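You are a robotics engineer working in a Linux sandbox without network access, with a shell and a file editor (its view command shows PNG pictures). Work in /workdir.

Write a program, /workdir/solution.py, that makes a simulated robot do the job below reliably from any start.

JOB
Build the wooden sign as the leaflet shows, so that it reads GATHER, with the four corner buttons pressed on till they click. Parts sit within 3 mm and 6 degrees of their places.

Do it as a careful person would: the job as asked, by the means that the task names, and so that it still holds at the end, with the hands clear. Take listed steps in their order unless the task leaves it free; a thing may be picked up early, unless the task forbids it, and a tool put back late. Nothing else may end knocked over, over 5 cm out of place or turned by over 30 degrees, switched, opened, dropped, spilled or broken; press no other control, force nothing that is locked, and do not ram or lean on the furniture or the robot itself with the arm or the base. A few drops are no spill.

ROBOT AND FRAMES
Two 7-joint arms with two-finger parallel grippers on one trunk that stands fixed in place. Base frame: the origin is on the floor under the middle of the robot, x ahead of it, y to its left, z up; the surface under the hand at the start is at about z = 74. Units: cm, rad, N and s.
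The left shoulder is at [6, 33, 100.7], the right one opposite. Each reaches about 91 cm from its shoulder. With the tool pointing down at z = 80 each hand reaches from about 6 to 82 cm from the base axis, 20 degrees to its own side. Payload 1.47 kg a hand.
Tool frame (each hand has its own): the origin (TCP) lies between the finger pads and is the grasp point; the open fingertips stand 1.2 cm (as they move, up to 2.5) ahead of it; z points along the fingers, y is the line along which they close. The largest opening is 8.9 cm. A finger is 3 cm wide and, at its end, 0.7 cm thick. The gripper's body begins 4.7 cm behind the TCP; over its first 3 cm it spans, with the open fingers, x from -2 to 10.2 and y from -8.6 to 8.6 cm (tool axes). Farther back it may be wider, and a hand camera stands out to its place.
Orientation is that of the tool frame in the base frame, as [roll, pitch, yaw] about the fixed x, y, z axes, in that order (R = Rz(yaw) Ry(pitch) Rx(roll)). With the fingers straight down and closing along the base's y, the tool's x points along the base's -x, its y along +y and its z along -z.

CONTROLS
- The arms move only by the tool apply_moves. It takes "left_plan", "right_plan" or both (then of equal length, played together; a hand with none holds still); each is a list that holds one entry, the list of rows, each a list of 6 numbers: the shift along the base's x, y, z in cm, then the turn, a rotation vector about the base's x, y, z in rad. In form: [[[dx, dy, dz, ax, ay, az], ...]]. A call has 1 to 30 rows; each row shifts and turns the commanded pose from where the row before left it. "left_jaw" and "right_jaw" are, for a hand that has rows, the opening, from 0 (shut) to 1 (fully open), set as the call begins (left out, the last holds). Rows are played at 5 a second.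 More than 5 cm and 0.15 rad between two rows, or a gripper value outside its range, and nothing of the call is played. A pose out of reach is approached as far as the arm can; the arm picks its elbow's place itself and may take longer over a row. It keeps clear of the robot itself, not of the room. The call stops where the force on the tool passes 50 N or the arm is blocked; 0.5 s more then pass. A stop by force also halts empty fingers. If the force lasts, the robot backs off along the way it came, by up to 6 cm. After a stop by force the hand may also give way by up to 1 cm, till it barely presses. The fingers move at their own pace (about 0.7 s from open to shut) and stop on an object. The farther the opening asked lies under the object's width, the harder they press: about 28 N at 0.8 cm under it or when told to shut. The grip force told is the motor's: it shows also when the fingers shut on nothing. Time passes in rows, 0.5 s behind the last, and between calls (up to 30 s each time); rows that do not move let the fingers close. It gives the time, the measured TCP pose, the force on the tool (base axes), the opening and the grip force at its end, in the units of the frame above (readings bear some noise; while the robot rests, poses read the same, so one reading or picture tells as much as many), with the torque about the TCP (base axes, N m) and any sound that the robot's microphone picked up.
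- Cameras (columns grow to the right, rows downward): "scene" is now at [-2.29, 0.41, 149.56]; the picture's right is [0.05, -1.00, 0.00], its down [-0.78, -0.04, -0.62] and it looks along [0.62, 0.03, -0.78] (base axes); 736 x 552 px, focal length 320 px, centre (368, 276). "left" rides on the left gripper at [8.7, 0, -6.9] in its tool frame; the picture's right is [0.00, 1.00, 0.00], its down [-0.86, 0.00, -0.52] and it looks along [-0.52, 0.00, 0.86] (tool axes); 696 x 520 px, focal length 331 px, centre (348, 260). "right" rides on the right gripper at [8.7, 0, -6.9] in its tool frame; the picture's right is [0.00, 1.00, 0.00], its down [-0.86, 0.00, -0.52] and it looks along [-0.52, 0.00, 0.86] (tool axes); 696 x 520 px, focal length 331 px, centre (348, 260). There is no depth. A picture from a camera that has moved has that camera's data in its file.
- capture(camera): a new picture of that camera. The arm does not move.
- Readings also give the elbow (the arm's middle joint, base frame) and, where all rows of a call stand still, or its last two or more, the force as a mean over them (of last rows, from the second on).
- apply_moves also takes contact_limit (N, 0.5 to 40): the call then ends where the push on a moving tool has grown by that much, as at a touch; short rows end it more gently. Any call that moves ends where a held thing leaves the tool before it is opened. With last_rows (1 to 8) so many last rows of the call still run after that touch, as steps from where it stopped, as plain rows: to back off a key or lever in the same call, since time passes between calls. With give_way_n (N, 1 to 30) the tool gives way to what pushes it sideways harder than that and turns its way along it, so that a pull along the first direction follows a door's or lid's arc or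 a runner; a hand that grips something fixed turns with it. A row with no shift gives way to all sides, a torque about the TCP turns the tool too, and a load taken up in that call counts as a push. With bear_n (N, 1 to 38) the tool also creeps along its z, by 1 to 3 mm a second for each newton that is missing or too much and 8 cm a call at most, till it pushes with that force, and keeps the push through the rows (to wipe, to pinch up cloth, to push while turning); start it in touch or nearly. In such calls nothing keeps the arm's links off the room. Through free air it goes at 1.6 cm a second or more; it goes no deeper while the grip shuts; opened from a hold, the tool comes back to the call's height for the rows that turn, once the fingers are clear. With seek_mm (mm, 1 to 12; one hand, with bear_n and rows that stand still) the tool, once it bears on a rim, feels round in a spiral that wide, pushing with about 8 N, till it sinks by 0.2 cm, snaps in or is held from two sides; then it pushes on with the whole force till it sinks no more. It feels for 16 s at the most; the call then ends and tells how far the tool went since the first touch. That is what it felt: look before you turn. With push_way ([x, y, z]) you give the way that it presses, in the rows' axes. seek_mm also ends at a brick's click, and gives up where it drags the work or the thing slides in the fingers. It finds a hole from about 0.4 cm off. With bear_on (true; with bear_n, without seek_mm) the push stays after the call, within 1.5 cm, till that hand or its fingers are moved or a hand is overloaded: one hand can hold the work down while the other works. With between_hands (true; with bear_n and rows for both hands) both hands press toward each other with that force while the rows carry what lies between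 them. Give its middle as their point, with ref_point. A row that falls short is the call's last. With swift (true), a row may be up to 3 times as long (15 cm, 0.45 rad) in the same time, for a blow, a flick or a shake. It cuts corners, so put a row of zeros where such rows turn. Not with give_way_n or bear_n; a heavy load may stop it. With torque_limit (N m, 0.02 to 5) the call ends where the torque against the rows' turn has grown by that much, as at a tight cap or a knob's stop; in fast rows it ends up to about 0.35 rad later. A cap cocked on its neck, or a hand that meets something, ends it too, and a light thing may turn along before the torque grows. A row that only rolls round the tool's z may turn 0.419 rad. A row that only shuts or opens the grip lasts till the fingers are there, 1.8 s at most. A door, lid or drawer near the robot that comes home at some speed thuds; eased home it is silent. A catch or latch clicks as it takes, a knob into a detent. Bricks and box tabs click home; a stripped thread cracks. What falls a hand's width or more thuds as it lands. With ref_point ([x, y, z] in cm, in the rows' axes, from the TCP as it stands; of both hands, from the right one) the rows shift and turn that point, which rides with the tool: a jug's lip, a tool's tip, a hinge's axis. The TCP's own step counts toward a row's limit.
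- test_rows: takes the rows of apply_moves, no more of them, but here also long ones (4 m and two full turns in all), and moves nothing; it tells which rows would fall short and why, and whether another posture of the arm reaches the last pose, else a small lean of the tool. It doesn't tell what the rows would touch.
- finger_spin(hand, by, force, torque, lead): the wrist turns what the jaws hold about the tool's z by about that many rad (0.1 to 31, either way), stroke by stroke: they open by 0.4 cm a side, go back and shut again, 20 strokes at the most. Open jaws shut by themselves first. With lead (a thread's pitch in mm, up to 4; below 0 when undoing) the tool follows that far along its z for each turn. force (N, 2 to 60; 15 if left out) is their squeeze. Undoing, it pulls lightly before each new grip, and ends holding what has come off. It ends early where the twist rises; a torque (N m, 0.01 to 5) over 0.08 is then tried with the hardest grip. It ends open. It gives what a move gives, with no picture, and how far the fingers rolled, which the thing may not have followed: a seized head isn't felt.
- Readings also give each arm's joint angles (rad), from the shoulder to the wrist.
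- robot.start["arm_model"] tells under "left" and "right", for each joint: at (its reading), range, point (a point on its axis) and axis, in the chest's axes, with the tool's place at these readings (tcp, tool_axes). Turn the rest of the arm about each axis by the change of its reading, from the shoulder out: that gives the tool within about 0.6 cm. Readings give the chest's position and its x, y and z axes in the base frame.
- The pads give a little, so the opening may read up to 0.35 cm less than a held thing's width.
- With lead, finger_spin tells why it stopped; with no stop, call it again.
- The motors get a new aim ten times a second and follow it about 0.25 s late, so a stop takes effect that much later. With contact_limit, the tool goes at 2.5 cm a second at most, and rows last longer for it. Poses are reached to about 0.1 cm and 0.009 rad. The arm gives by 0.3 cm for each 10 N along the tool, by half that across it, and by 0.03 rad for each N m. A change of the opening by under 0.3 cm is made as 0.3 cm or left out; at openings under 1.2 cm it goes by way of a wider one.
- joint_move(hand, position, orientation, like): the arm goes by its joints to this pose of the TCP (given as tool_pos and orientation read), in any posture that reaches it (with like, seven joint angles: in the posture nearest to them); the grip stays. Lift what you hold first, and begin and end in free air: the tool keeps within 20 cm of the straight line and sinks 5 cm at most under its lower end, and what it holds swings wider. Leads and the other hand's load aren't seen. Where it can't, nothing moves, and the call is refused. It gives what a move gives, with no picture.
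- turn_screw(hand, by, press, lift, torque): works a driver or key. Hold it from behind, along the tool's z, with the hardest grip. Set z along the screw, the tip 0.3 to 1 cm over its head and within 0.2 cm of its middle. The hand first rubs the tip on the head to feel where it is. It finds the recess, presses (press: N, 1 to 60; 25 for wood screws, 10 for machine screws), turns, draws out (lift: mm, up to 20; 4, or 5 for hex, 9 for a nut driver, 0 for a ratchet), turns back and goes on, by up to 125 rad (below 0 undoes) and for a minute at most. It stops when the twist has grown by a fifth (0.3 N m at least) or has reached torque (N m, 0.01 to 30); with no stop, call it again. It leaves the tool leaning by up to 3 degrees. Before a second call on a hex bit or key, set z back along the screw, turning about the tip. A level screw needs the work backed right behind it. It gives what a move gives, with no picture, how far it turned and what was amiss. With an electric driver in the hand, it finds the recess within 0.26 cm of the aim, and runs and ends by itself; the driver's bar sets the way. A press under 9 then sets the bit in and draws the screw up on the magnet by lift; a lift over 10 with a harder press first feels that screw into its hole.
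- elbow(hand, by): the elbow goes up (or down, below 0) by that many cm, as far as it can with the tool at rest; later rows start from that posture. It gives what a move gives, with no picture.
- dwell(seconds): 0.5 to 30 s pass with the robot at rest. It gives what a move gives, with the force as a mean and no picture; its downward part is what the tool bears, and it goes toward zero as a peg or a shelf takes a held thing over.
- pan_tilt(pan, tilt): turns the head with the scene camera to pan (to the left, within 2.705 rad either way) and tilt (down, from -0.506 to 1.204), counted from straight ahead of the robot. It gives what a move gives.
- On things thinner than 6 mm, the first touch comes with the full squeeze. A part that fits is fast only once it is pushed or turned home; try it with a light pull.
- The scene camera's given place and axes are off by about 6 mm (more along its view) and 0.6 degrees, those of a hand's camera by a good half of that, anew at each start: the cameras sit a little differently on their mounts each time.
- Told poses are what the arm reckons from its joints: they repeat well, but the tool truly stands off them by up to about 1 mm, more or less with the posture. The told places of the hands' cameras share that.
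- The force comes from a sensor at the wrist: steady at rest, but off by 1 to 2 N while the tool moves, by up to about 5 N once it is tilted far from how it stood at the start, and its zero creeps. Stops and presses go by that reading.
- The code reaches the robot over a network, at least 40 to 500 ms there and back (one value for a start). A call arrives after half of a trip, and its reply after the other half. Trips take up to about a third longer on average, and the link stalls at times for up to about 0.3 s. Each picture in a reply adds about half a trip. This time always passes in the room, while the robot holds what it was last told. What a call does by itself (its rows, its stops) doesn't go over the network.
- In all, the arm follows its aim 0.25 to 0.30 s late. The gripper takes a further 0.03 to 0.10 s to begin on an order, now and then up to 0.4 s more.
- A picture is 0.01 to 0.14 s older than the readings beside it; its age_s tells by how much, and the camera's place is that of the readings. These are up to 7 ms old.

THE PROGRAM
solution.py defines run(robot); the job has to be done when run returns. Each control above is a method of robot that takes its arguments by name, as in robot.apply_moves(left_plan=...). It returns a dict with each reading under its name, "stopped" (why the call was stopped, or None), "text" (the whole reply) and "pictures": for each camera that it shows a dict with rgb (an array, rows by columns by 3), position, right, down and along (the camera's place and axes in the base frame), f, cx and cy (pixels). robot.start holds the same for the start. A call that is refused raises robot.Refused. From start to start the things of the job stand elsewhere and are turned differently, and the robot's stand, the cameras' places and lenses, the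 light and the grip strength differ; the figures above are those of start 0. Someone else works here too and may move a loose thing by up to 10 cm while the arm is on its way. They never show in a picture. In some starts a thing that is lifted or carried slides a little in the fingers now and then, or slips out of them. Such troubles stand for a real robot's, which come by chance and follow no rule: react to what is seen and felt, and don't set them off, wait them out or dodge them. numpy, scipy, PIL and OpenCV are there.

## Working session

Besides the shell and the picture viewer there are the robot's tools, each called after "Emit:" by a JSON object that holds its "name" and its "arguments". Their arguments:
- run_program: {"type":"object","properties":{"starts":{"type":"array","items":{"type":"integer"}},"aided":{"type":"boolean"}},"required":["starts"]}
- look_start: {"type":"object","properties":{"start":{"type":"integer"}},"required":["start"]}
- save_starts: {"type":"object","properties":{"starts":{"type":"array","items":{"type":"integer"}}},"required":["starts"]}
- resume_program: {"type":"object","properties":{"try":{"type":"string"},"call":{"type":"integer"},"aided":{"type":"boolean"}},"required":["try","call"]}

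Start 0 reads:
t: 0.0
left_tool_pos: [38.1, 9.09, 106.35]
left_orientation: [-3.142, 0.0, 3.14]
left_wrist_force: [0.0, 0.0, 0.0]
left_torque: [0.0, 0.0, 0.0]
left_grip_width: 8.89
left_finger_force: 0.1
left_joint angles: [0.871, -0.274, -0.199, 2.042, -0.056, 1.368, -2.452]
left_elbow: [4.89, 36.0, 130.3]
right_tool_pos: [40.0, -23.22, 108.06]
right_orientation: [3.139, 0.0, -3.142]
right_wrist_force: [0.0, 0.0, 0.0]
right_torque: [0.0, 0.0, 0.0]
right_grip_width: 8.89
right_finger_force: 0.1
right_joint angles: [1.347, -0.66, -0.754, 2.101, -0.431, 1.555, -2.426]
right_elbow: [6.19, -48.3, 126.2]
chest position: [-0.01, 0.0, 100.7]
chest axes: [[1.0, -0.0004, 0.0], [0.0004, 1.0, 0.0], [0.0, 0.0, 1.0]]
head pan, tilt: [0.052, 0.899]
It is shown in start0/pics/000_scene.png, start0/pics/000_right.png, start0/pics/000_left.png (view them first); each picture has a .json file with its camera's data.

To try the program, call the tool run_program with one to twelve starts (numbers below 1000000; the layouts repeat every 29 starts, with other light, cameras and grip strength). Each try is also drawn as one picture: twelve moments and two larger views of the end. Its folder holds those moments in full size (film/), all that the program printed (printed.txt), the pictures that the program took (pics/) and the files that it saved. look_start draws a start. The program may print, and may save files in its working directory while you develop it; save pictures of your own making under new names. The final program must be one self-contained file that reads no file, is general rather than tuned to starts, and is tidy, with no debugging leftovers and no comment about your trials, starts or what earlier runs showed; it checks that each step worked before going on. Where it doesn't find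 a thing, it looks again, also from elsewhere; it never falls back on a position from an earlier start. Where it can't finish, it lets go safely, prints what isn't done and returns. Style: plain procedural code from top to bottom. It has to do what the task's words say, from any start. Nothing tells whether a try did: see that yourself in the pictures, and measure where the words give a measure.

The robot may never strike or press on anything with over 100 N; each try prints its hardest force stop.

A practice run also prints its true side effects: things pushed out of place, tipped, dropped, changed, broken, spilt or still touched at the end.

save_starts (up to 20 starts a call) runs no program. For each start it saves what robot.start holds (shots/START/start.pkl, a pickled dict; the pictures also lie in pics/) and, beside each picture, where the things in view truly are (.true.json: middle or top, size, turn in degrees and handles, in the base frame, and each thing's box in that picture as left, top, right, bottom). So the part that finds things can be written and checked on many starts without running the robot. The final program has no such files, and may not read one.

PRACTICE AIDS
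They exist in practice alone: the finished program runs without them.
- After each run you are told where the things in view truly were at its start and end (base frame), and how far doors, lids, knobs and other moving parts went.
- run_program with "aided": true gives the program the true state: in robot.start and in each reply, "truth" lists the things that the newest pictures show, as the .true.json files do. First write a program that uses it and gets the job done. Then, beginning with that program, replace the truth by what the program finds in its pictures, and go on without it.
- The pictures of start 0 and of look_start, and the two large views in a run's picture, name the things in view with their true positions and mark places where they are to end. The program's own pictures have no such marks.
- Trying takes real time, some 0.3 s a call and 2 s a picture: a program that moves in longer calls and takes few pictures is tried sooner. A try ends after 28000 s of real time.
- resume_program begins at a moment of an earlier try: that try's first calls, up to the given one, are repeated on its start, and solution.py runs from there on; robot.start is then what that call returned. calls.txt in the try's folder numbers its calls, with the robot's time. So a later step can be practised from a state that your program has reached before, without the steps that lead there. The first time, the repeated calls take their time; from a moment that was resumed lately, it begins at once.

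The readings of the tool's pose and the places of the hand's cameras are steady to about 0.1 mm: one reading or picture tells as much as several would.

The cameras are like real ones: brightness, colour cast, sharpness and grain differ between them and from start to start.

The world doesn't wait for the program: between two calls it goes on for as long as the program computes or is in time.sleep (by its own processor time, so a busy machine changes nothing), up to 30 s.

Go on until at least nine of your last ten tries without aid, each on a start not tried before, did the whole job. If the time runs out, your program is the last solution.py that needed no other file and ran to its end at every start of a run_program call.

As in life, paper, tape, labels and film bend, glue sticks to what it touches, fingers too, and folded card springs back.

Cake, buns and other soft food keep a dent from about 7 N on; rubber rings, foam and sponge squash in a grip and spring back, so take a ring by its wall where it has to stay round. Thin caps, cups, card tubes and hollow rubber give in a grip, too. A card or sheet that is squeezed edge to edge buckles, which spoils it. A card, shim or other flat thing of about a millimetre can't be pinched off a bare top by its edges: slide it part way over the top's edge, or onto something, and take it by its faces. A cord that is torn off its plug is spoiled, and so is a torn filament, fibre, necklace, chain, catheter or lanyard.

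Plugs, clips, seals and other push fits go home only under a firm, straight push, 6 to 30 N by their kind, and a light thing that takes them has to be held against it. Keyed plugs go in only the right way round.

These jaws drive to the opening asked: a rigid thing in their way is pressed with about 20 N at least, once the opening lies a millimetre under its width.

```bash
cd /workdir; ls -laR . | head -50; cat start0/pics/*.json; nproc; free -g
```

```text
.:
total 16
drwxr-xr-x  4 agent agent 4096 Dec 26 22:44 .
drwxr-xr-x 22 root  root  4096 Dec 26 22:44 ..
drwxr-xr-x  2 agent agent 4096 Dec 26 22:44 pics
drwxr-xr-x  3 agent agent 4096 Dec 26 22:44 start0

./pics:
total 8
drwxr-xr-x 2 agent agent 4096 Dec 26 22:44 .
drwxr-xr-x 4 agent agent 4096 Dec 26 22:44 ..

./start0:
total 12
drwxr-xr-x 3 agent agent 4096 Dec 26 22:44 .
drwxr-xr-x 4 agent agent 4096 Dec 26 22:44 ..
drwxr-xr-x 2 agent agent 4096 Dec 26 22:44 pics

./start0/pics:
total 1704
drwxr-xr-x 2 agent agent   4096 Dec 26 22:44 .
drwxr-xr-x 3 agent agent   4096 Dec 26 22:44 ..
-rw-r--r-- 1 agent agent    192 Jan  1  1970 000_left.json
-rw-r--r-- 1 agent agent 581441 Jan  1  1970 000_left.png
-rw-r--r-- 1 agent agent    194 Jan  1  1970 000_right.json
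-rw-r--r-- 1 agent agent 539512 Jan  1  1970 000_right.png
-rw-r--r-- 1 agent agent    194 Jan  1  1970 000_scene.json
-rw-r--r-- 1 agent agent 600364 Jan  1  1970 000_scene.png
{"position": [29.41, 9.11, 113.21], "right": [0.0011, 1.0, 0.0022], "down": [0.8555, -0.0021, 0.5178], "along": [0.5178, 0.0013, -0.8555], "f": 331.3, "cx": 348.0, "cy": 260.0, "age_s": 0.044}{"position": [31.37, -23.26, 114.95], "right": [-0.0002, 1.0, 0.0044], "down": [0.8559, -0.002, 0.5171], "along": [0.5171, 0.0038, -0.8559], "f": 331.3, "cx": 348.0, "cy": 260.0, "age_s": 0.048}{"position": [-2.29, 0.41, 149.56], "right": [0.0519, -0.9987, 0.0], "down": [-0.7813, -0.0406, -0.6229], "along": [0.622, 0.0323, -0.7823], "f": 319.9, "cx": 368.0, "cy": 276.0, "age_s": 0.046}2
               total        used        free      shared  buff/cache   available
Mem:               3           0           3           0           0           3
Swap:              0           0           0
```

View /workdir/start0/pics/000_scene.png

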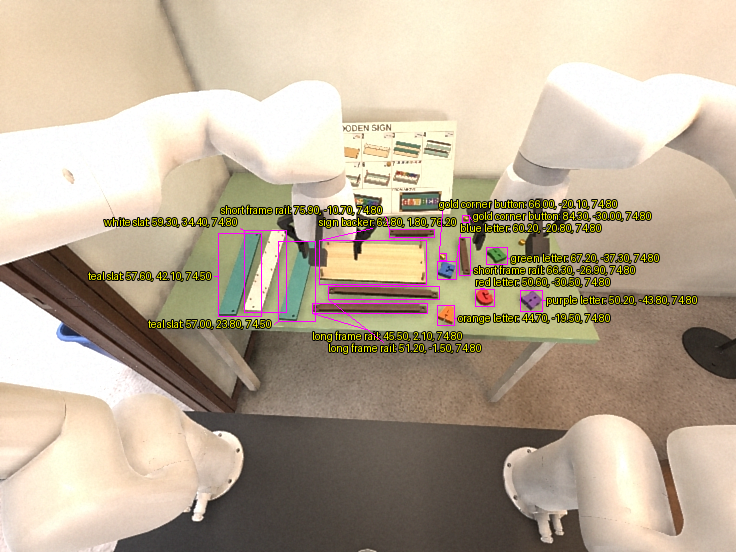

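View /workdir/start0/pics/000_right.png

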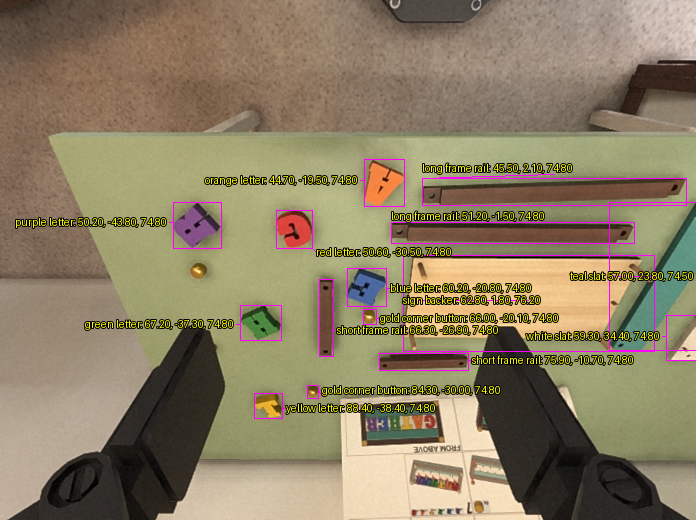

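View /workdir/start0/pics/000_left.png

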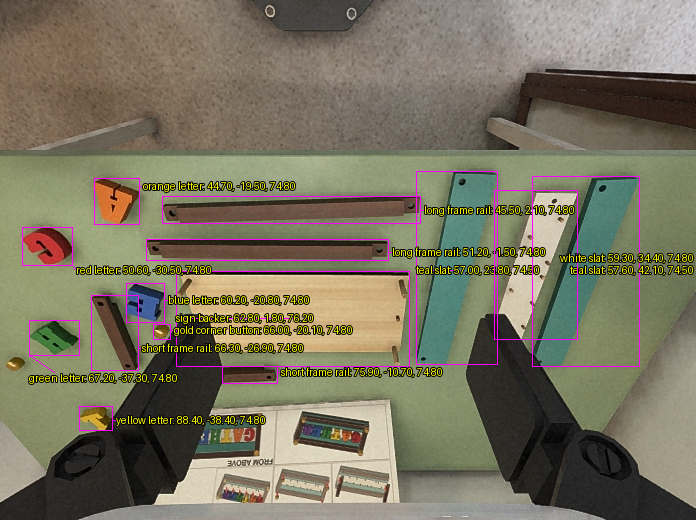

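Emit:
{"name": "save_starts", "arguments": {"starts": [0,1,2,3,4,5,6,7,8,9,10,11,12,13,14,15,16,17,18,19]}}

```text
shots/0: start.pkl, pics/000_scene.true.json, pics/000_right.true.json, pics/000_left.true.json
shots/1: start.pkl, pics/000_scene.true.json, pics/000_right.true.json, pics/000_left.true.json
shots/2: start.pkl, pics/000_scene.true.json, pics/000_right.true.json, pics/000_left.true.json
shots/3: start.pkl, pics/000_scene.true.json, pics/000_right.true.json, pics/000_left.true.json
shots/4: start.pkl, pics/000_scene.true.json, pics/000_right.true.json, pics/000_left.true.json
shots/5: start.pkl, pics/000_scene.true.json, pics/000_right.true.json, pics/000_left.true.json
shots/6: start.pkl, pics/000_scene.true.json, pics/000_right.true.json, pics/000_left.true.json
shots/7: start.pkl, pics/000_scene.true.json, pics/000_right.true.json, pics/000_left.true.json
shots/8: start.pkl, pics/000_scene.true.json, pics/000_right.true.json, pics/000_left.true.json
shots/9: start.pkl, pics/000_scene.true.json, pics/000_right.true.json, pics/000_left.true.json
shots/10: start.pkl, pics/000_scene.true.json, pics/000_right.true.json, pics/000_left.true.json
shots/11: start.pkl, pics/000_scene.true.json, pics/000_right.true.json, pics/000_left.true.json
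shots/12: start.pkl, pics/000_scene.true.json, pics/000_right.true.json, pics/000_left.true.json
shots/13: start.pkl, pics/000_scene.true.json, pics/000_right.true.json, pics/000_left.true.json
shots/14: start.pkl, pics/000_scene.true.json, pics/000_right.true.json, pics/000_left.true.json
shots/15: start.pkl, pics/000_scene.true.json, pics/000_right.true.json, pics/000_left.true.json
shots/16: start.pkl, pics/000_scene.true.json, pics/000_right.true.json, pics/000_left.true.json
shots/17: start.pkl, pics/000_scene.true.json, pics/000_right.true.json, pics/000_left.true.json
shots/18: start.pkl, pics/000_scene.true.json, pics/000_right.true.json, pics/000_left.true.json
shots/19: start.pkl, pics/000_scene.true.json, pics/000_right.true.json, pics/000_left.true.json
```

Emit:
{"name": "look_start", "arguments": {"start": 1}}

```text
t: 0.0
left_tool_pos: [38.43, 7.55, 107.22]
left_orientation: [-3.14, 0.0, 3.141]
left_wrist_force: [0.0, 0.0, 0.0]
left_torque: [0.0, 0.0, 0.0]
left_grip_width: 8.89
left_finger_force: 0.1
left_joint angles: [0.815, -0.229, -0.133, 1.979, -0.03, 1.389, -2.449]
left_elbow: [5.39, 34.61, 130.41]
right_tool_pos: [41.26, -20.98, 107.72]
right_orientation: [-3.141, 0.0, 3.14]
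right_wrist_force: [0.0, 0.0, 0.0]
right_torque: [0.0, 0.0, 0.0]
right_grip_width: 8.89
right_finger_force: 0.0
right_joint angles: [1.384, -0.572, -0.787, 2.063, -0.394, 1.51, -2.431]
right_elbow: [7.3, -46.21, 127.31]
chest position: [-0.01, -0.01, 100.7]
chest axes: [[1.0, -0.0004, 0.0], [0.0004, 1.0, 0.0], [0.0, 0.0, 1.0]]
head pan, tilt: [0.061, 0.894]
pictures: runs/002_start1/pics/000_scene.png, runs/002_start1/pics/000_right.png, runs/002_start1/pics/000_left.png
```

```bash
cd /workdir; ls shots/0 shots/0/pics; cat shots/0/pics/000_right.true.json; echo; python3 -c "
import pickle
d=pickle.load(open('shots/0/start.pkl','rb'))
for k,v in d.items():
    if k=='pictures':
        for c,p in v.items(): print(c,{a:(b if a!='rgb' else b.shape) for a,b in p.items()})
    else: print(k,':',v)
"; python3 -V; python3 -c "import cv2,scipy,numpy;print(cv2.__version__,scipy.__version__,numpy.__version__)"; pip list 2>/dev/null
```

```text
shots/0:
pics
start.pkl

shots/0/pics:
000_left.json
000_left.png
000_left.true.json
000_right.json
000_right.png
000_right.true.json
000_scene.json
000_scene.png
000_scene.true.json
{"time_s": 0.0, "things": [{"name": "sign backer", "centre": [62.8, 1.8, 76.2], "size": [32.0, 15.0, 4.4], "yaw": -90.0, "tilt": 0, "foot_top_z": [74.0, 78.4], "box": [403, 255, 654, 351]}, {"name": "teal slat", "centre": [57.0, 23.8, 74.5], "size": [32.0, 4.9, 1.0], "yaw": -2.0, "tilt": 0, "foot_top_z": [74.0, 75.0], "box": [609, 202, 696, 350]}, {"name": "long frame rail", "centre": [45.5, 2.1, 74.8], "size": [32.0, 2.0, 1.6], "yaw": -88.0, "tilt": 0, "foot_top_z": [74.0, 75.6], "box": [422, 178, 686, 205]}, {"name": "short frame rail", "centre": [75.9, -10.7, 74.8], "size": [2.0, 15.0, 1.6], "yaw": -177.0, "tilt": 0, "foot_top_z": [74.0, 75.6], "box": [379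, 353, 468, 370]}, {"name": "teal slat", "centre": [57.6, 42.1, 74.5], "size": [32.0, 4.9, 1.0], "yaw": 3.0, "tilt": 0, "foot_top_z": [74.0, 75.0]}, {"name": "long frame rail", "centre": [51.2, -1.5, 74.8], "size": [32.0, 2.0, 1.6], "yaw": -90.0, "tilt": 0, "foot_top_z": [74.0, 75.6], "box": [391, 222, 634, 243]}, {"name": "short frame rail", "centre": [66.3, -26.9, 74.8], "size": [2.0, 15.0, 1.6], "yaw": -92.0, "tilt": 0, "foot_top_z": [74.0, 75.6], "box": [319, 279, 333, 356]}, {"name": "red letter", "centre": [50.6, -30.5, 74.8], "size": [4.2, 4.5, 1.6], "yaw": -72.0, "tilt": 0, "foot_top_z": [74.0, 75.6], "box": [276, 210, 312, 248]}, {"name": "orange letter", "centre": [44.7, -19.5, 74.8], "size": [4.2, 4.6, 1.6], "yaw": -114.0, "tilt": 0, "foot_top_z": [74.0, 75.6], "box": [364, 159, 404, 206]}, {"name": "yellow letter", "centre": [88.4, -38.4, 74.8], "size": [4.2, 4.6, 1.6], "yaw": 109.0, "tilt": 0, "foot_top_z": [74.0, 75.6], "box": [254, 393, 282, 418]}, {"name": "green letter", "centre": [67.2, -37.3, 74.8], "size": [4.2, 4.6, 1.6], "yaw": -62.0, "tilt": 0, "foot_top_z": [74.0, 75.6], "box": [240, 305, 281, 340]}, {"name": "blue letter", "centre": [60.2, -20.8, 74.8], "size": [4.2, 4.6, 1.6], "yaw": -113.0, "tilt": 0, "foot_top_z": [74.0, 75.6], "box": [347, 268, 386, 306]}, {"name": "purple letter", "centre": [50.2, -43.8, 74.8], "size": [4.2, 4.6, 1.6], "yaw": -147.0, "tilt": 0, "foot_top_z": [74.0, 75.6], "box": [173, 202, 221, 248]}, {"name": "white slat", "centre": [59.3, 34.4, 74.8], "size": [32.0, 4.9, 1.7], "yaw": -1.0, "tilt": 0, "foot_top_z": [74.0, 75.7], "box": [666, 315, 696, 360]}, {"name": "gold corner button", "centre": [84.3, -30.0, 74.8], "size": [2.0, 2.0, 1.6], "yaw": 43.0, "tilt": 0, "foot_top_z": [74.0, 75.6], "box": [307, 385, 318, 398]},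 {"name": "gold corner button", "centre": [66.0, -20.1, 74.8], "size": [2.0, 2.0, 1.6], "yaw": -5.0, "tilt": 0, "foot_top_z": [74.0, 75.6], "box": [363, 309, 376, 324]}]}
stopped : None
text : t: 0.0
left_tool_pos: [38.1, 9.09, 106.35]
left_orientation: [-3.142, 0.0, 3.14]
left_wrist_force: [0.0, 0.0, 0.0]
left_torque: [0.0, 0.0, 0.0]
left_grip_width: 8.89
left_finger_force: 0.1
left_joint angles: [0.871, -0.274, -0.199, 2.042, -0.056, 1.368, -2.452]
left_elbow: [4.89, 36.0, 130.3]
right_tool_pos: [40.0, -23.22, 108.06]
right_orientation: [3.139, 0.0, -3.142]
right_wrist_force: [0.0, 0.0, 0.0]
right_torque: [0.0, 0.0, 0.0]
right_grip_width: 8.89
right_finger_force: 0.1
right_joint angles: [1.347, -0.66, -0.754, 2.101, -0.431, 1.555, -2.426]
right_elbow: [6.19, -48.3, 126.2]
chest position: [-0.01, 0.0, 100.7]
chest axes: [[1.0, -0.0004, 0.0], [0.0004, 1.0, 0.0], [0.0, 0.0, 1.0]]
head pan, tilt: [0.052, 0.899]
t : 0.0
left_tool_pos : [38.1, 9.09, 106.35]
left_orientation : [-3.142, 0.0, 3.14]
left_wrist_force : [0.0, 0.0, 0.0]
left_torque : [0.0, 0.0, 0.0]
left_grip_width : 8.89
left_finger_force : 0.1
left_joint angles : [0.871, -0.274, -0.199, 2.042, -0.056, 1.368, -2.452]
left_elbow : [4.89, 36.0, 130.3]
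right_tool_pos : [40.0, -23.22, 108.06]
right_orientation : [3.139, 0.0, -3.142]
right_wrist_force : [0.0, 0.0, 0.0]
right_torque : [0.0, 0.0, 0.0]
right_grip_width : 8.89
right_finger_force : 0.1
right_joint angles : [1.347, -0.66, -0.754, 2.101, -0.431, 1.555, -2.426]
right_elbow : [6.19, -48.3, 126.2]
chest position : [-0.01, 0.0, 100.7]
chest axes : [[1.0, -0.0004, 0.0], [0.0004, 1.0, 0.0], [0.0, 0.0, 1.0]]
head pan, tilt : [0.052, 0.899]
scene {'position': array([ -2.29,   0.41, 149.56]), 'right': array([ 0.0519, -0.9987,  0.    ]), 'down': array([-0.7813, -0.0406, -0.6229]), 'along': array([ 0.622 ,  0.0323, -0.7823]), 'f': 319.9, 'cx': 368.0, 'cy': 276.0, 'age_s': 0.046, 'rgb': (552, 736, 3)}
right {'position': array([ 31.37, -23.26, 114.95]), 'right': array([-2.0e-04,  1.0e+00,  4.4e-03]), 'down': array([ 0.8559, -0.002 ,  0.5171]), 'along': array([ 0.5171,  0.0038, -0.8559]), 'f': 331.3, 'cx': 348.0, 'cy': 260.0, 'age_s': 0.048, 'rgb': (520, 696, 3)}
left {'position': array([ 29.41,   9.11, 113.21]), 'right': array([0.0011, 1.    , 0.0022]), 'down': array([ 0.8555, -0.0021,  0.5178]), 'along': array([ 0.5178,  0.0013, -0.8555]), 'f': 331.3, 'cx': 348.0, 'cy': 260.0, 'age_s': 0.044, 'rgb': (520, 696, 3)}
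arm_model : {'left': {'at': [0.87162, -0.27454, -0.19967, 2.04186, -0.05515, 1.36904, -2.45184], 'range': [[-3.05433, 3.05433], [-2.02458, 2.05949], [-3.05433, 3.05433], [-0.05236, 3.15905], [-3.05433, 3.05433], [-1.65806, 3.10669], [-3.05433, 3.05433]], 'point': [[6.0, 33.0, 0.0], [6.0, 33.0, 0.0], [0.89, 39.08, 28.2], [4.87, 35.96, 29.6], [32.21, 13.94, 30.33], [32.21, 13.94, 30.33], [38.08, 9.1, 20.63]], 'axis': [[0.0, 0.0, -1.0], [0.7653, 0.6437, 0.0], [0.1745, -0.2075, -0.9625], [0.6273, 0.7769, -0.0538], [-0.7555, 0.6238, 0.2001], [0.6368, 0.7711, 0.0003], [-0.0004, 0.0, 1.0]], 'slides': [False, False, False, False, False, False, False], 'tcp': [38.08, 9.1, 5.65], 'tool_axes': [[-1.0, 0.0006, -0.0004], [0.0006, 1.0, 0.0], [0.0004, 0.0, -1.0]]}, 'right': {'at': [1.34792, -0.65904, -0.75485, 2.1012, -0.4311, 1.55439, -2.42671], 'range': [[-3.05433, 3.05433], [-2.02458, 2.05949], [-3.05433, 3.05433], [-0.05236, 3.15905], [-3.05433, 3.05433], [-1.65806, 3.10669], [-3.05433, 3.05433]], 'point': [[6.0, -33.0, 0.0], [6.0, -33.0, 0.0], [2.04, -50.5, 23.16], [6.21, -48.34, 25.51], [34.27, -28.26, 32.02], [34.27, -28.26, 32.02], [40.0, -23.25, 22.33]], 'axis': [[0.0, 0.0, 1.0], [-0.9753, 0.221, 0.0], [-0.1353, -0.5972, 0.7906], [-0.5907, 0.6893, 0.4195], [0.7546, 0.656, -0.0152], [-0.6561, 0.7547, 0.0018], [-0.0002, 0.0022, -1.0]], 'slides': [False, False, False, False, False, False, False], 'tcp': [40.0, -23.22, 7.35], 'tool_axes': [[-1.0, -0.0007, 0.0002], [-0.0007, 1.0, 0.0022], [-0.0002, 0.0022, -1.0]]}}
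Python 3.13.15
4.12.0 1.16.1 2.3.5
```

View /workdir/runs/002_start1/pics/000_scene.png

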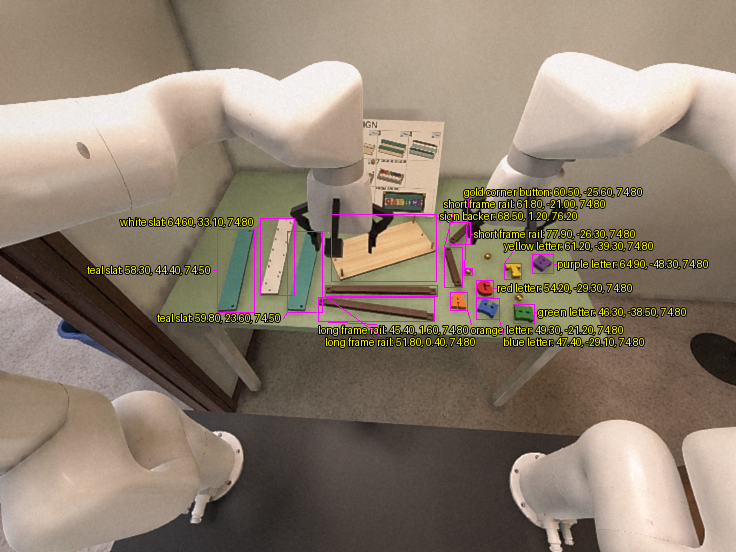

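Emit:
{"name": "save_starts", "arguments": {"starts": [20,21,22,23,24,25,26,27,28]}}

```text
shots/20: start.pkl, pics/000_scene.true.json, pics/000_right.true.json, pics/000_left.true.json
shots/21: start.pkl, pics/000_scene.true.json, pics/000_right.true.json, pics/000_left.true.json
shots/22: start.pkl, pics/000_scene.true.json, pics/000_right.true.json, pics/000_left.true.json
shots/23: start.pkl, pics/000_scene.true.json, pics/000_right.true.json, pics/000_left.true.json
shots/24: start.pkl, pics/000_scene.true.json, pics/000_right.true.json, pics/000_left.true.json
shots/25: start.pkl, pics/000_scene.true.json, pics/000_right.true.json, pics/000_left.true.json
shots/26: start.pkl, pics/000_scene.true.json, pics/000_right.true.json, pics/000_left.true.json
shots/27: start.pkl, pics/000_scene.true.json, pics/000_right.true.json, pics/000_left.true.json
shots/28: start.pkl, pics/000_scene.true.json, pics/000_right.true.json, pics/000_left.true.json
```

```bash
cd /workdir; mkdir -p dev; cat > dev/layouts.py <<'E'
import json,glob,numpy as np,cv2
def things(s):
    out=[]
    for c in ('scene','left','right'):
        for t in json.load(open(f'shots/{s}/pics/000_{c}.true.json'))['things']:
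            if not any(t['name']==u['name'] and t['centre']==u['centre'] for u in out): out.append(t)
    return out
if __name__=='__main__':
    tiles=[]
    import collections
    by=collections.defaultdict(list)
    for s in range(29):
        T=things(s); im=np.full((300,480,3),255,np.uint8)
        def P(x,y): return (int(240-y*4),int(300-(x-30)*4))
        for t in T:
            by[t['name']].append(t['centre']+[t['yaw'],t['tilt']]+t['size'])
            a=np.radians(t['yaw']);R=np.array([[np.cos(a),-np.sin(a)],[np.sin(a),np.cos(a)]])
            pts=[np.array(t['centre'][:2])+R@np.array([i*t['size'][0]/2,j*t['size'][1]/2]) for i,j in((1,1),(1,-1),(-1,-1),(-1,1))]
            col={'sign':(100,180,220),'teal':(160,160,0),'long':(30,50,100),'shor':(30,50,100),'red ':(0,0,255),'oran':(0,128,255),'yell':(0,220,220),'gree':(0,160,0),'blue':(255,0,0),'purp':(160,0,160),'whit':(180,180,180),'gold':(0,0,0)}.get(t['name'][:4],(0,0,0))
            cv2.fillPoly(im,[np.array([P(*p) for p in pts])],col)
            c=np.array(t['centre'][:2]); cv2.line(im,P(*c),P(*(c+R@[0,3])),(0,0,0),1)
        cv2.putText(im,f'{s} n={len(T)}',(5,20),0,.6,(0,0,0),1); cv2.rectangle(im,(0,0),(479,299),(0,0,0))
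        tiles.append(im)
    tiles.append(tiles[0]*0)
    for k in range(2):
        cv2.imwrite(f'dev/lay{k}.png',np.vstack([np.hstack(tiles[k*15+i*3:k*15+i*3+3]) for i in range(5)]))
    for n,v in by.items():
        v=np.array(v);print(n,len(v),v.min(0),v.max(0))
E
python3 dev/layouts.py
```

```text
sign backer 29 [  62.8   -5.4   76.2 -101.     0.    32.    15.     4.4] [ 76.8  17.4  76.2 115.    0.   32.   15.    4.4]
teal slat 58 [  57.    10.8   74.5 -180.     0.    32.     4.9    1. ] [ 79.2  65.4  74.5 178.    0.   32.    4.9   1. ]
long frame rail 58 [ 41.1 -11.2  74.8 -98.    0.   32.    2.    1.6] [57.5 19.2 74.8 93.   0.  32.   2.   1.6]
short frame rail 58 [  51.5  -50.    74.8 -178.     0.     2.    15.     1.6] [ 92.7   0.5  74.8 177.    0.    2.   15.    1.6]
red letter 29 [  44.2  -55.1   74.8 -168.     0.     4.2    4.5    1.6] [ 83.5  -3.7  74.8 166.    0.    4.2   4.5   1.6]
orange letter 29 [  43.6  -45.4   74.8 -166.     0.     4.2    4.6    1.6] [ 67.7  -8.   74.8 172.    0.    4.2   4.6   1.6]
yellow letter 29 [  42.5  -51.6   74.8 -178.     0.     4.2    4.6    1.6] [ 90.1 -15.7  74.8 170.    0.    4.2   4.6   1.6]
green letter 29 [  43.1  -54.3   74.8 -176.     0.     4.2    4.6    1.6] [ 87.8 -13.   74.8 180.    0.    4.2   4.6   1.6]
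blue letter 28 [  44.2  -56.6   74.8 -176.     0.     4.2    4.6    1.6] [ 88.7   9.6  74.8 147.    0.    4.2   4.6   1.6]
purple letter 29 [  44.3  -48.3   74.8 -163.     0.     4.2    4.6    1.6] [ 88.4  -4.6  74.8 174.    0.    4.2   4.6   1.6]
white slat 29 [  57.    27.6   74.8 -180.     0.    32.     4.9    1.7] [ 76.3  54.   74.8 177.    0.   32.    4.9   1.7]
gold corner button 59 [  40.6  -55.3   74.8 -178.     0.     2.     2.     1.6] [ 86.1  15.1  74.8 179.    0.    2.    2.    1.6]
```

View /workdir/dev/lay0.png

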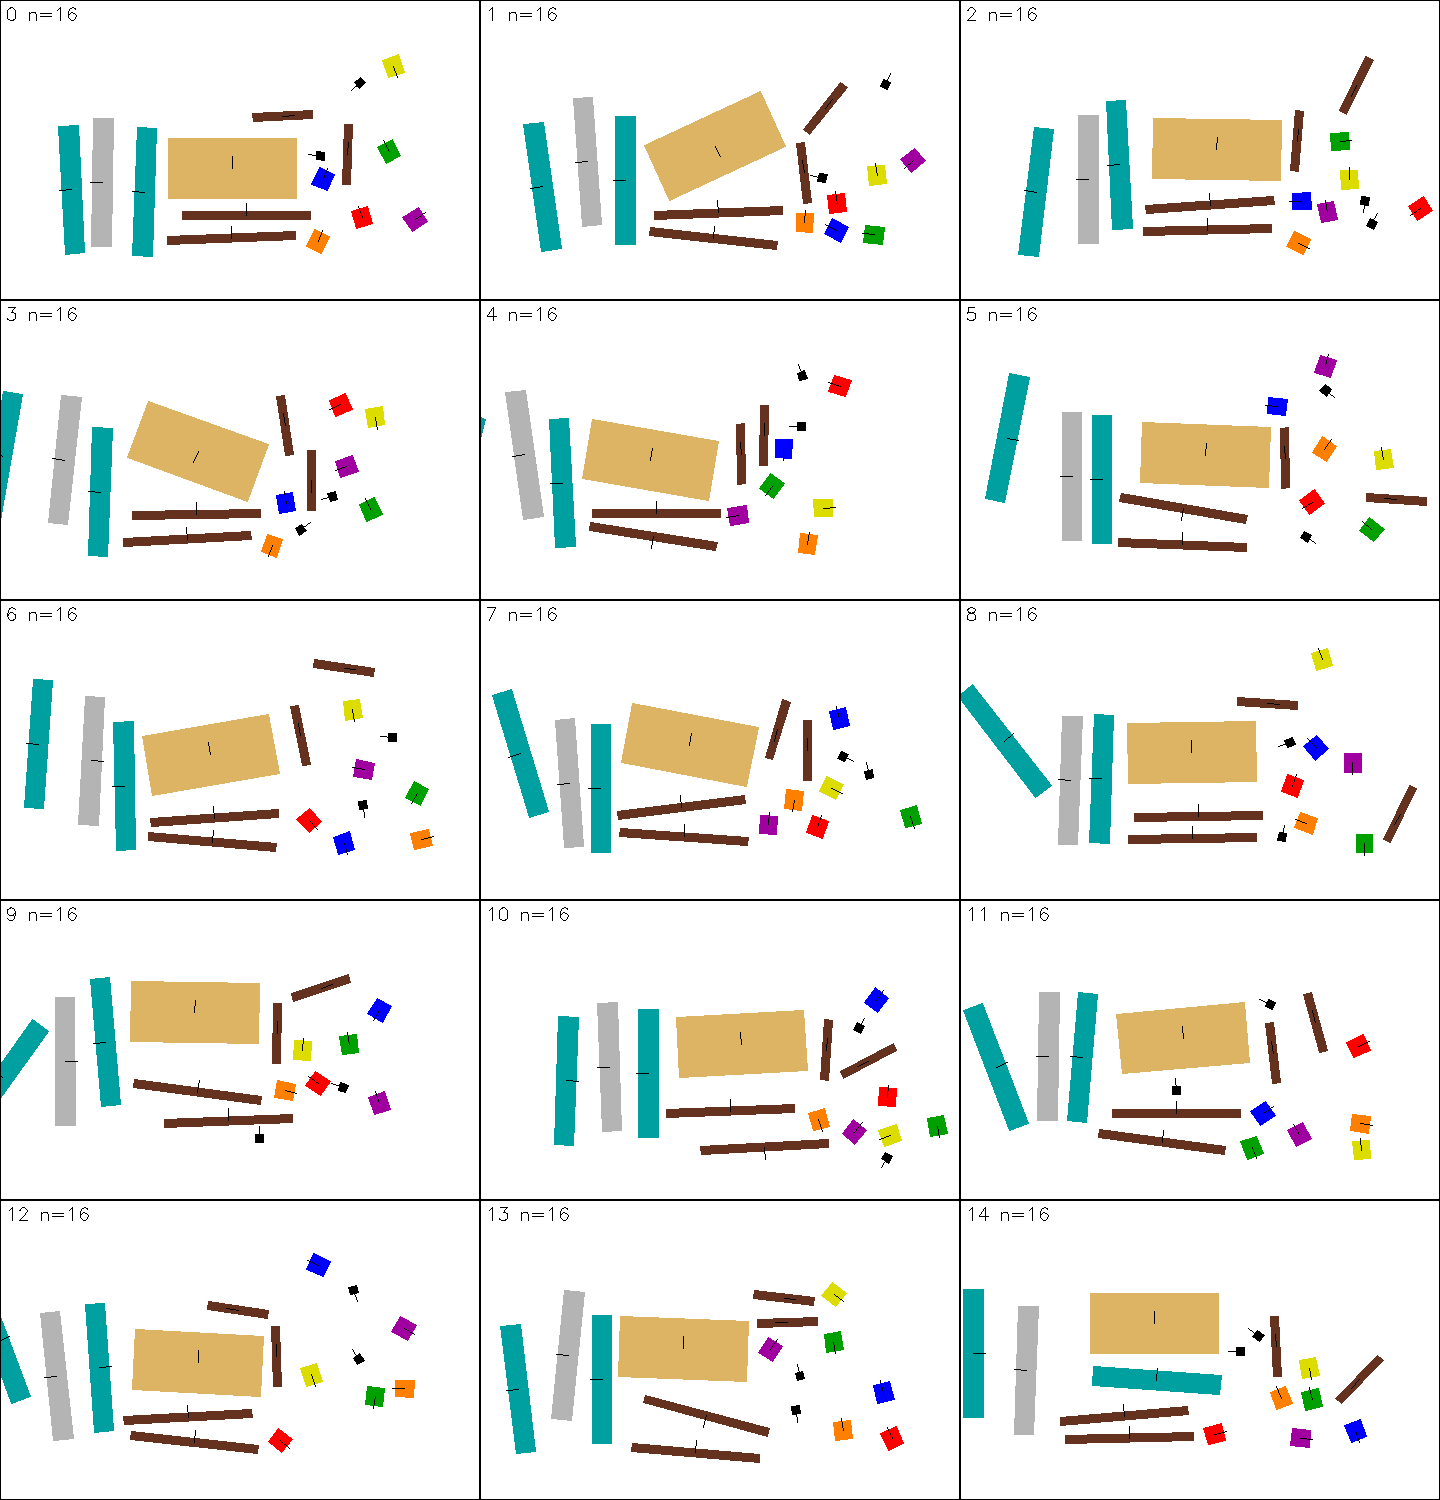

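View /workdir/dev/lay1.png

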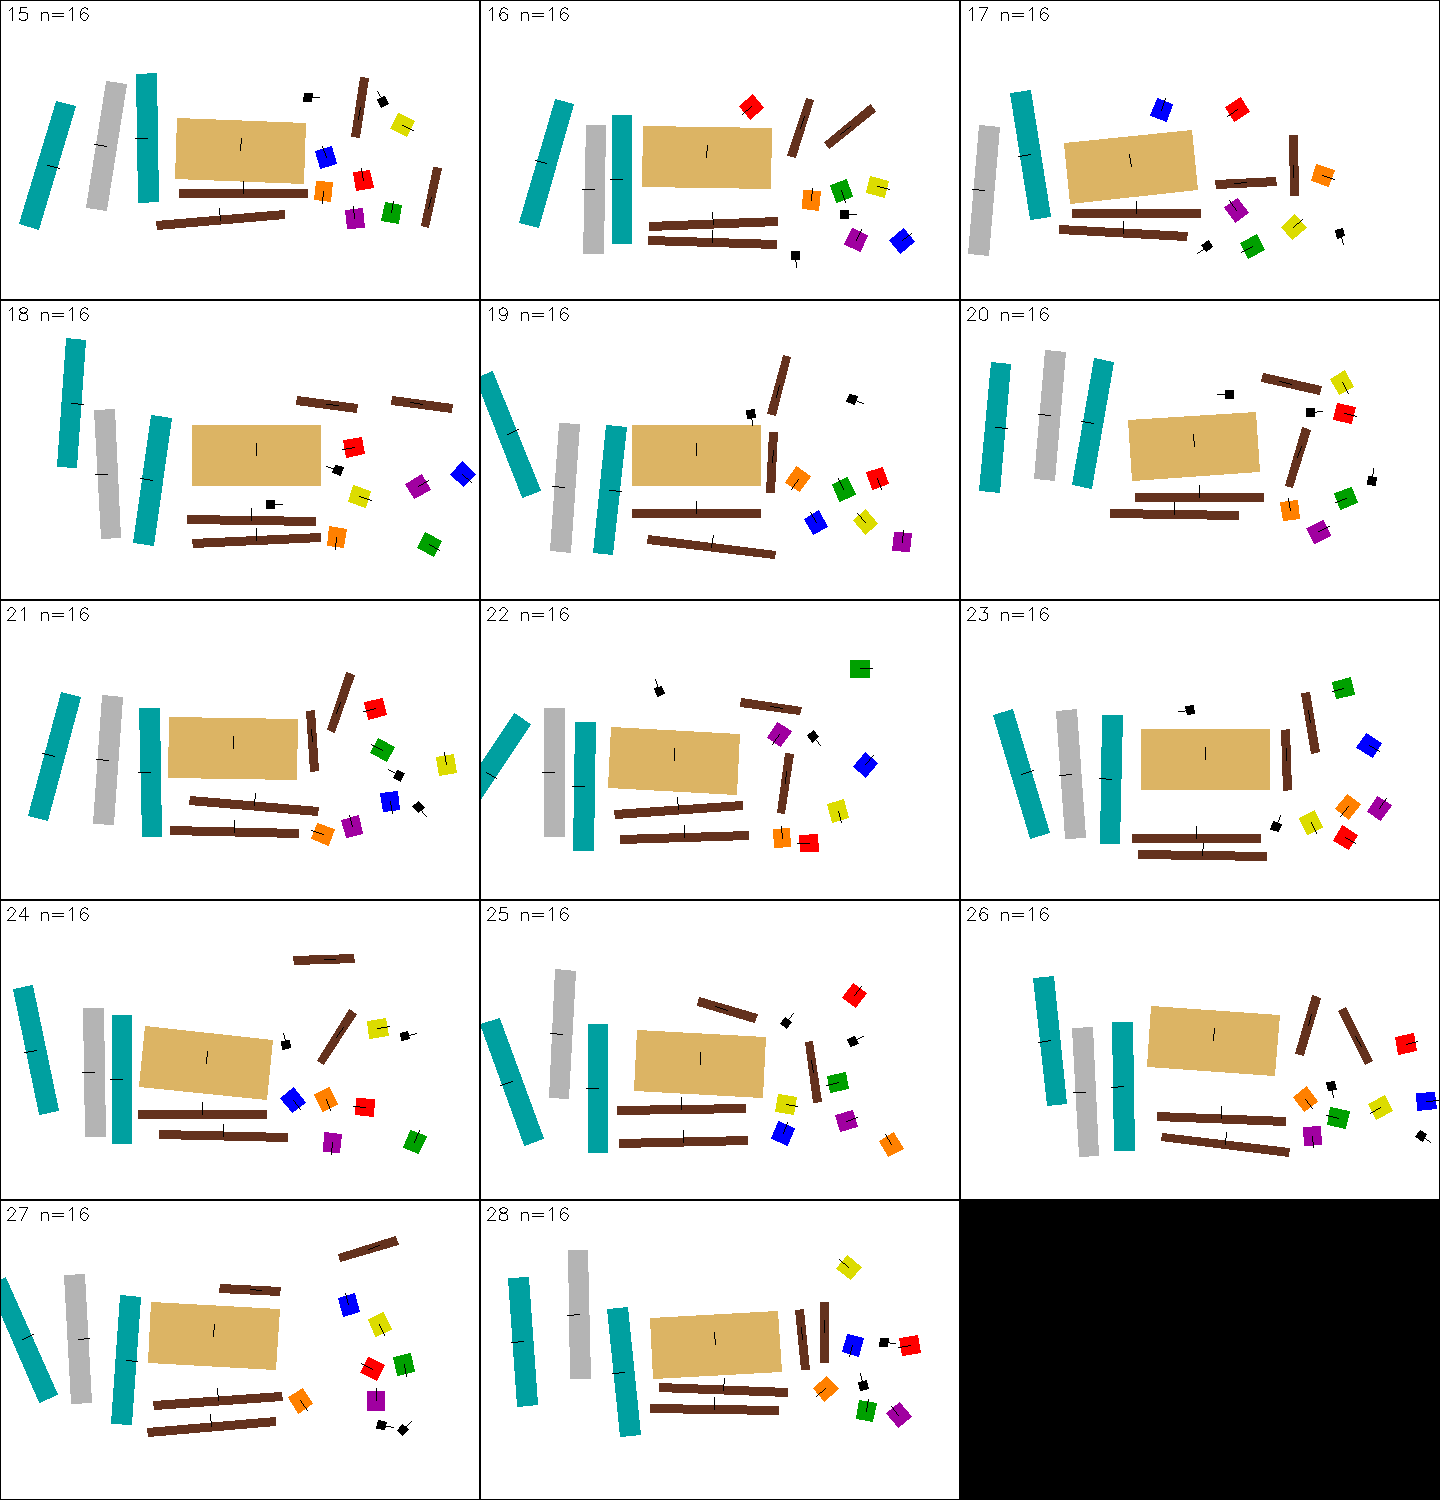

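```bash
cd /workdir; cat > dev/base.py <<'E'
import numpy as np, cv2, pickle
from scipy.spatial.transform import Rotation as Rot
S={}
def pose(h):
    r=S['r']; return np.array(r[h+'_tool_pos']), Rot.from_euler('xyz',r[h+'_orientation'])
def down(yaw=0,tilt=0):
    return Rot.from_euler('z',yaw)*Rot.from_euler('y',np.pi)*Rot.from_euler('y',tilt)
def rows_to(h,p,R,step=4.5,ang=0.14):
    p0,R0=pose(h); d=np.array(p)-p0; w=(R*R0.inv()).as_rotvec()
    n=int(max(1,np.ceil(np.linalg.norm(d)/step),np.ceil(np.linalg.norm(w)/ang)))
    return [list(map(float,np.r_[d,w]/n))]*n
def go(robot,h,p,R,jaw=None,**kw):
    rows=rows_to(h,p,R)
    for i in range(0,len(rows),30):
        a={h+'_plan':[rows[i:i+30]]}
        if jaw is not None: a[h+'_jaw']=jaw
        r=robot.apply_moves(**a,**kw); S['r']=r
    print('go',h,np.round(p,2),'->',r[h+'_tool_pos'],r[h+'_orientation'],r['stopped'],list(r['pictures']),r['t'])
    return r
def campose(c,R):
    return np.array(c)-R.apply([8.7,0,-6.9])
E
cat dev/base.py > solution.py; cat >> solution.py <<'E'
def run(robot):
    S['r']=robot.start
    print([a for a in dir(robot) if not a.startswith('_')])
    r=go(robot,'left',[45,35,105],down())
    print(r['text'])
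    R=down(0,-0.45)
    r=go(robot,'right',campose([66,-6,103],R),R); r=robot.capture(camera='right'); print(r['text'])
    r=go(robot,'right',campose([74,-12,101],R),R); robot.capture(camera='right')
    r=go(robot,'right',campose([74,2,101],R),R); robot.capture(camera='right')
    R=down(0,0.545)
    for c in ([62,2,105],[62,-11,92],[62,14,92],[48,-12,90],[66,-25,92],[50,-37,90],[47,-22,90]):
        r=go(robot,'right',campose(c,R),R); robot.capture(camera='right')
    go(robot,'right',[40,-30,105],down())
    for c in ([58,34,105],[50,34,90],[68,34,90]):
        r=go(robot,'left',campose(c,R),R); robot.capture(camera='left')
    robot.capture(camera='scene')
E
```

```text
(no output)
```

Emit:
{"name": "run_program", "arguments": {"starts": [0], "aided": true}}

```text
start 0: the program ran to its end; ended at 40 s after 29 calls; force stops 0; side effects: none; picture: runs/004_start0/film.png
truly, at the start (base frame, cm): sign backer middle [62.8, 1.8, 76.2], turned -90.0 degrees; teal slat middle [57.0, 23.8, 74.5], turned -2.0 degrees; long frame rail middle [45.5, 2.1, 74.8], turned -88.0 degrees; short frame rail middle [75.9, -10.7, 74.8], turned -177.0 degrees; teal slat middle [57.6, 42.1, 74.5], turned 3.0 degrees; long frame rail middle [51.2, -1.5, 74.8], turned -90.0 degrees; short frame rail middle [66.3, -26.9, 74.8], turned -92.0 degrees; red letter middle [50.6, -30.5, 74.8], turned -72.0 degrees; orange letter middle [44.7, -19.5, 74.8], turned -114.0 degrees; yellow letter middle [88.4, -38.4, 74.8], turned 109.0 degrees; green letter middle [67.2, -37.3, 74.8], turned -62.0 degrees; blue letter middle [60.2, -20.8, 74.8], turned -113.0 degrees; purple letter middle [50.2, -43.8, 74.8], turned -147.0 degrees; white slat middle [59.3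, 34.4, 74.8], turned -1.0 degrees; gold corner button middle [84.3, -30.0, 74.8], turned 43.0 degrees; gold corner button middle [66.0, -20.1, 74.8], turned -5.0 degrees
truly, at the end (base frame, cm): sign backer middle [62.8, 1.8, 76.2], turned -90.0 degrees; teal slat middle [57.0, 23.8, 74.5], turned -2.0 degrees; long frame rail middle [45.5, 2.1, 74.8], turned -88.0 degrees; short frame rail middle [75.9, -10.7, 74.8], turned -177.0 degrees; teal slat middle [57.6, 42.1, 74.5], turned 3.0 degrees; long frame rail middle [51.2, -1.5, 74.8], turned -90.0 degrees; short frame rail middle [66.3, -26.9, 74.8], turned -92.0 degrees; red letter middle [50.6, -30.5, 74.8], turned -72.0 degrees; orange letter middle [44.7, -19.5, 74.8], turned -114.0 degrees; yellow letter middle [88.4, -38.4, 74.8], turned 109.0 degrees; green letter middle [67.2, -37.3, 74.8], turned -62.0 degrees; blue letter middle [60.2, -20.8, 74.8], turned -113.0 degrees; purple letter middle [50.2, -43.8, 74.8], turned -147.0 degrees; white slat middle [54.8, 31.0, 74.8], turned -1.0 degrees; gold corner button middle [84.3, -30.0, 74.8], turned 43.0 degrees; gold corner button middle [66.0, -20.1, 74.8], turned -5.0 degrees
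['Refused', 'start']
go left [ 45  35 105] -> [44.96, 35.08, 104.97] [-3.14, -0.002, 3.14] None [] 2.0
t: 2.0
left_tool_pos: [44.96, 35.08, 104.97]
left_orientation: [-3.14, -0.002, 3.14]
left_wrist_force: [-0.1, 0.3, -0.4]
left_torque: [-0.04, -0.02, 0.01]
left_grip_width: 8.89
left_finger_force: 0.1
left_joint angles: [0.648, -0.374, -0.59, 2.105, -0.206, 1.356, -3.009]
left_elbow: [2.5, 39.3, 129.59]
right_tool_pos: [40.0, -23.22, 108.06]
right_orientation: [3.139, 0.0, -3.142]
right_wrist_force: [0.0, 0.3, 0.2]
right_torque: [-0.05, 0.0, 0.0]
right_grip_width: 8.89
right_finger_force: 0.1
right_joint angles: [1.347, -0.66, -0.754, 2.101, -0.431, 1.555, -2.426]
right_elbow: [6.18, -48.41, 126.2]
left joints allow a turn about the tool's z of: [0.873, -6.283]
chest position: [-0.01, 0.0, 100.7]
chest axes: [[1.0, 0.0, 0.0], [0.0, 1.0, 0.0001], [0.0, -0.0001, 1.0]]
head pan, tilt: [0.052, 0.899]
go right [ 76.84  -6.   100.57] -> [76.8, -6.03, 100.46] [-3.14, 0.445, 3.14] None [] 5.1
taken
go right [ 84.84 -12.    98.57] -> [82.34, -10.25, 99.11] [-3.138, 0.454, -3.139] None [] 7.5
go right [84.84  2.   98.57] -> [82.29, -10.0, 99.16] [-3.14, 0.455, -3.14] None [] 9.4
go right [65.86  2.   94.59] -> [81.9, -9.89, 98.96] [-3.138, 0.438, -3.14] None [] 11.3
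go right [ 65.86 -11.    81.59] -> [79.75, -10.12, 96.8] [3.14, 0.323, 3.141] None [] 13.3
go right [65.86 14.   81.59] -> [79.4, -9.8, 96.52] [3.138, 0.309, -3.14] None [] 15.3
go right [ 51.86 -12.    79.59] -> [51.87, -11.96, 79.57] [3.142, -0.541, -3.14] None [] 18.6
go right [ 69.86 -25.    81.59] -> [63.17, -20.24, 80.8] [3.138, -0.548, -3.138] None [] 21.2
go right [ 53.86 -37.    79.59] -> [53.9, -36.99, 79.61] [-3.14, -0.545, 3.136] None [] 24.3
go right [ 50.86 -22.    79.59] -> [50.85, -21.98, 79.55] [-3.135, -0.546, 3.135] None [] 26.7
go right [ 40 -30 105] -> [40.08, -29.98, 105.08] [3.136, 0.0, -3.135] None [] 30.5
go left [61.86 34.   94.59] -> [61.7, 33.92, 94.6] [3.141, -0.544, -3.136] None [] 33.7
go left [53.86 34.   79.59] -> [54.0, 34.01, 79.7] [-3.14, -0.55, 3.137] None [] 36.3
go left [71.86 34.   79.59] -> [64.49, 34.01, 79.54] [-3.138, -0.541, 3.135] None [] 38.7
```

```bash
cd /workdir; ls runs/004_start0 runs/004_start0/pics runs/004_start0/film; cat runs/004_start0/calls.txt
```

```text
runs/004_start0:
calls.txt
film
film.png
pics
printed.txt
solution.py

runs/004_start0/film:
00_0s.png
01_5s.png
02_5s.png
03_11s.png
04_19s.png
05_24s.png
06_24s.png
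07_30s.png
08_36s.png
09_40s.png
10_40s.png
11_40s.png

runs/004_start0/pics:
000_left.json
000_left.png
000_right.json
000_right.png
000_scene.json
000_scene.png
004_right.json
004_right.png
006_right.json
006_right.png
008_right.json
008_right.png
011_right.json
011_right.png
013_right.json
013_right.png
015_right.json
015_right.png
018_right.json
018_right.png
020_right.json
020_right.png
023_right.json
023_right.png
025_right.json
025_right.png
029_left.json
029_left.png
032_left.json
032_left.png
034_left.json
034_left.png
035_scene.json
035_scene.png
1 2.0 s apply_moves
2 5.1 s apply_moves
3 5.6 s capture
4 7.5 s apply_moves
5 7.9 s capture
6 9.4 s apply_moves
7 9.8 s capture
8 11.3 s apply_moves
9 11.7 s capture
10 13.3 s apply_moves
11 13.7 s capture
12 15.3 s apply_moves
13 15.7 s capture
14 18.6 s apply_moves
15 19.0 s capture
16 21.2 s apply_moves
17 21.6 s capture
18 24.3 s apply_moves
19 24.7 s capture
20 26.7 s apply_moves
21 27.1 s capture
22 30.5 s apply_moves
23 33.7 s apply_moves
24 34.1 s capture
25 36.3 s apply_moves
26 36.7 s capture
27 38.7 s apply_moves
28 39.1 s capture
29 39.8 s capture
```

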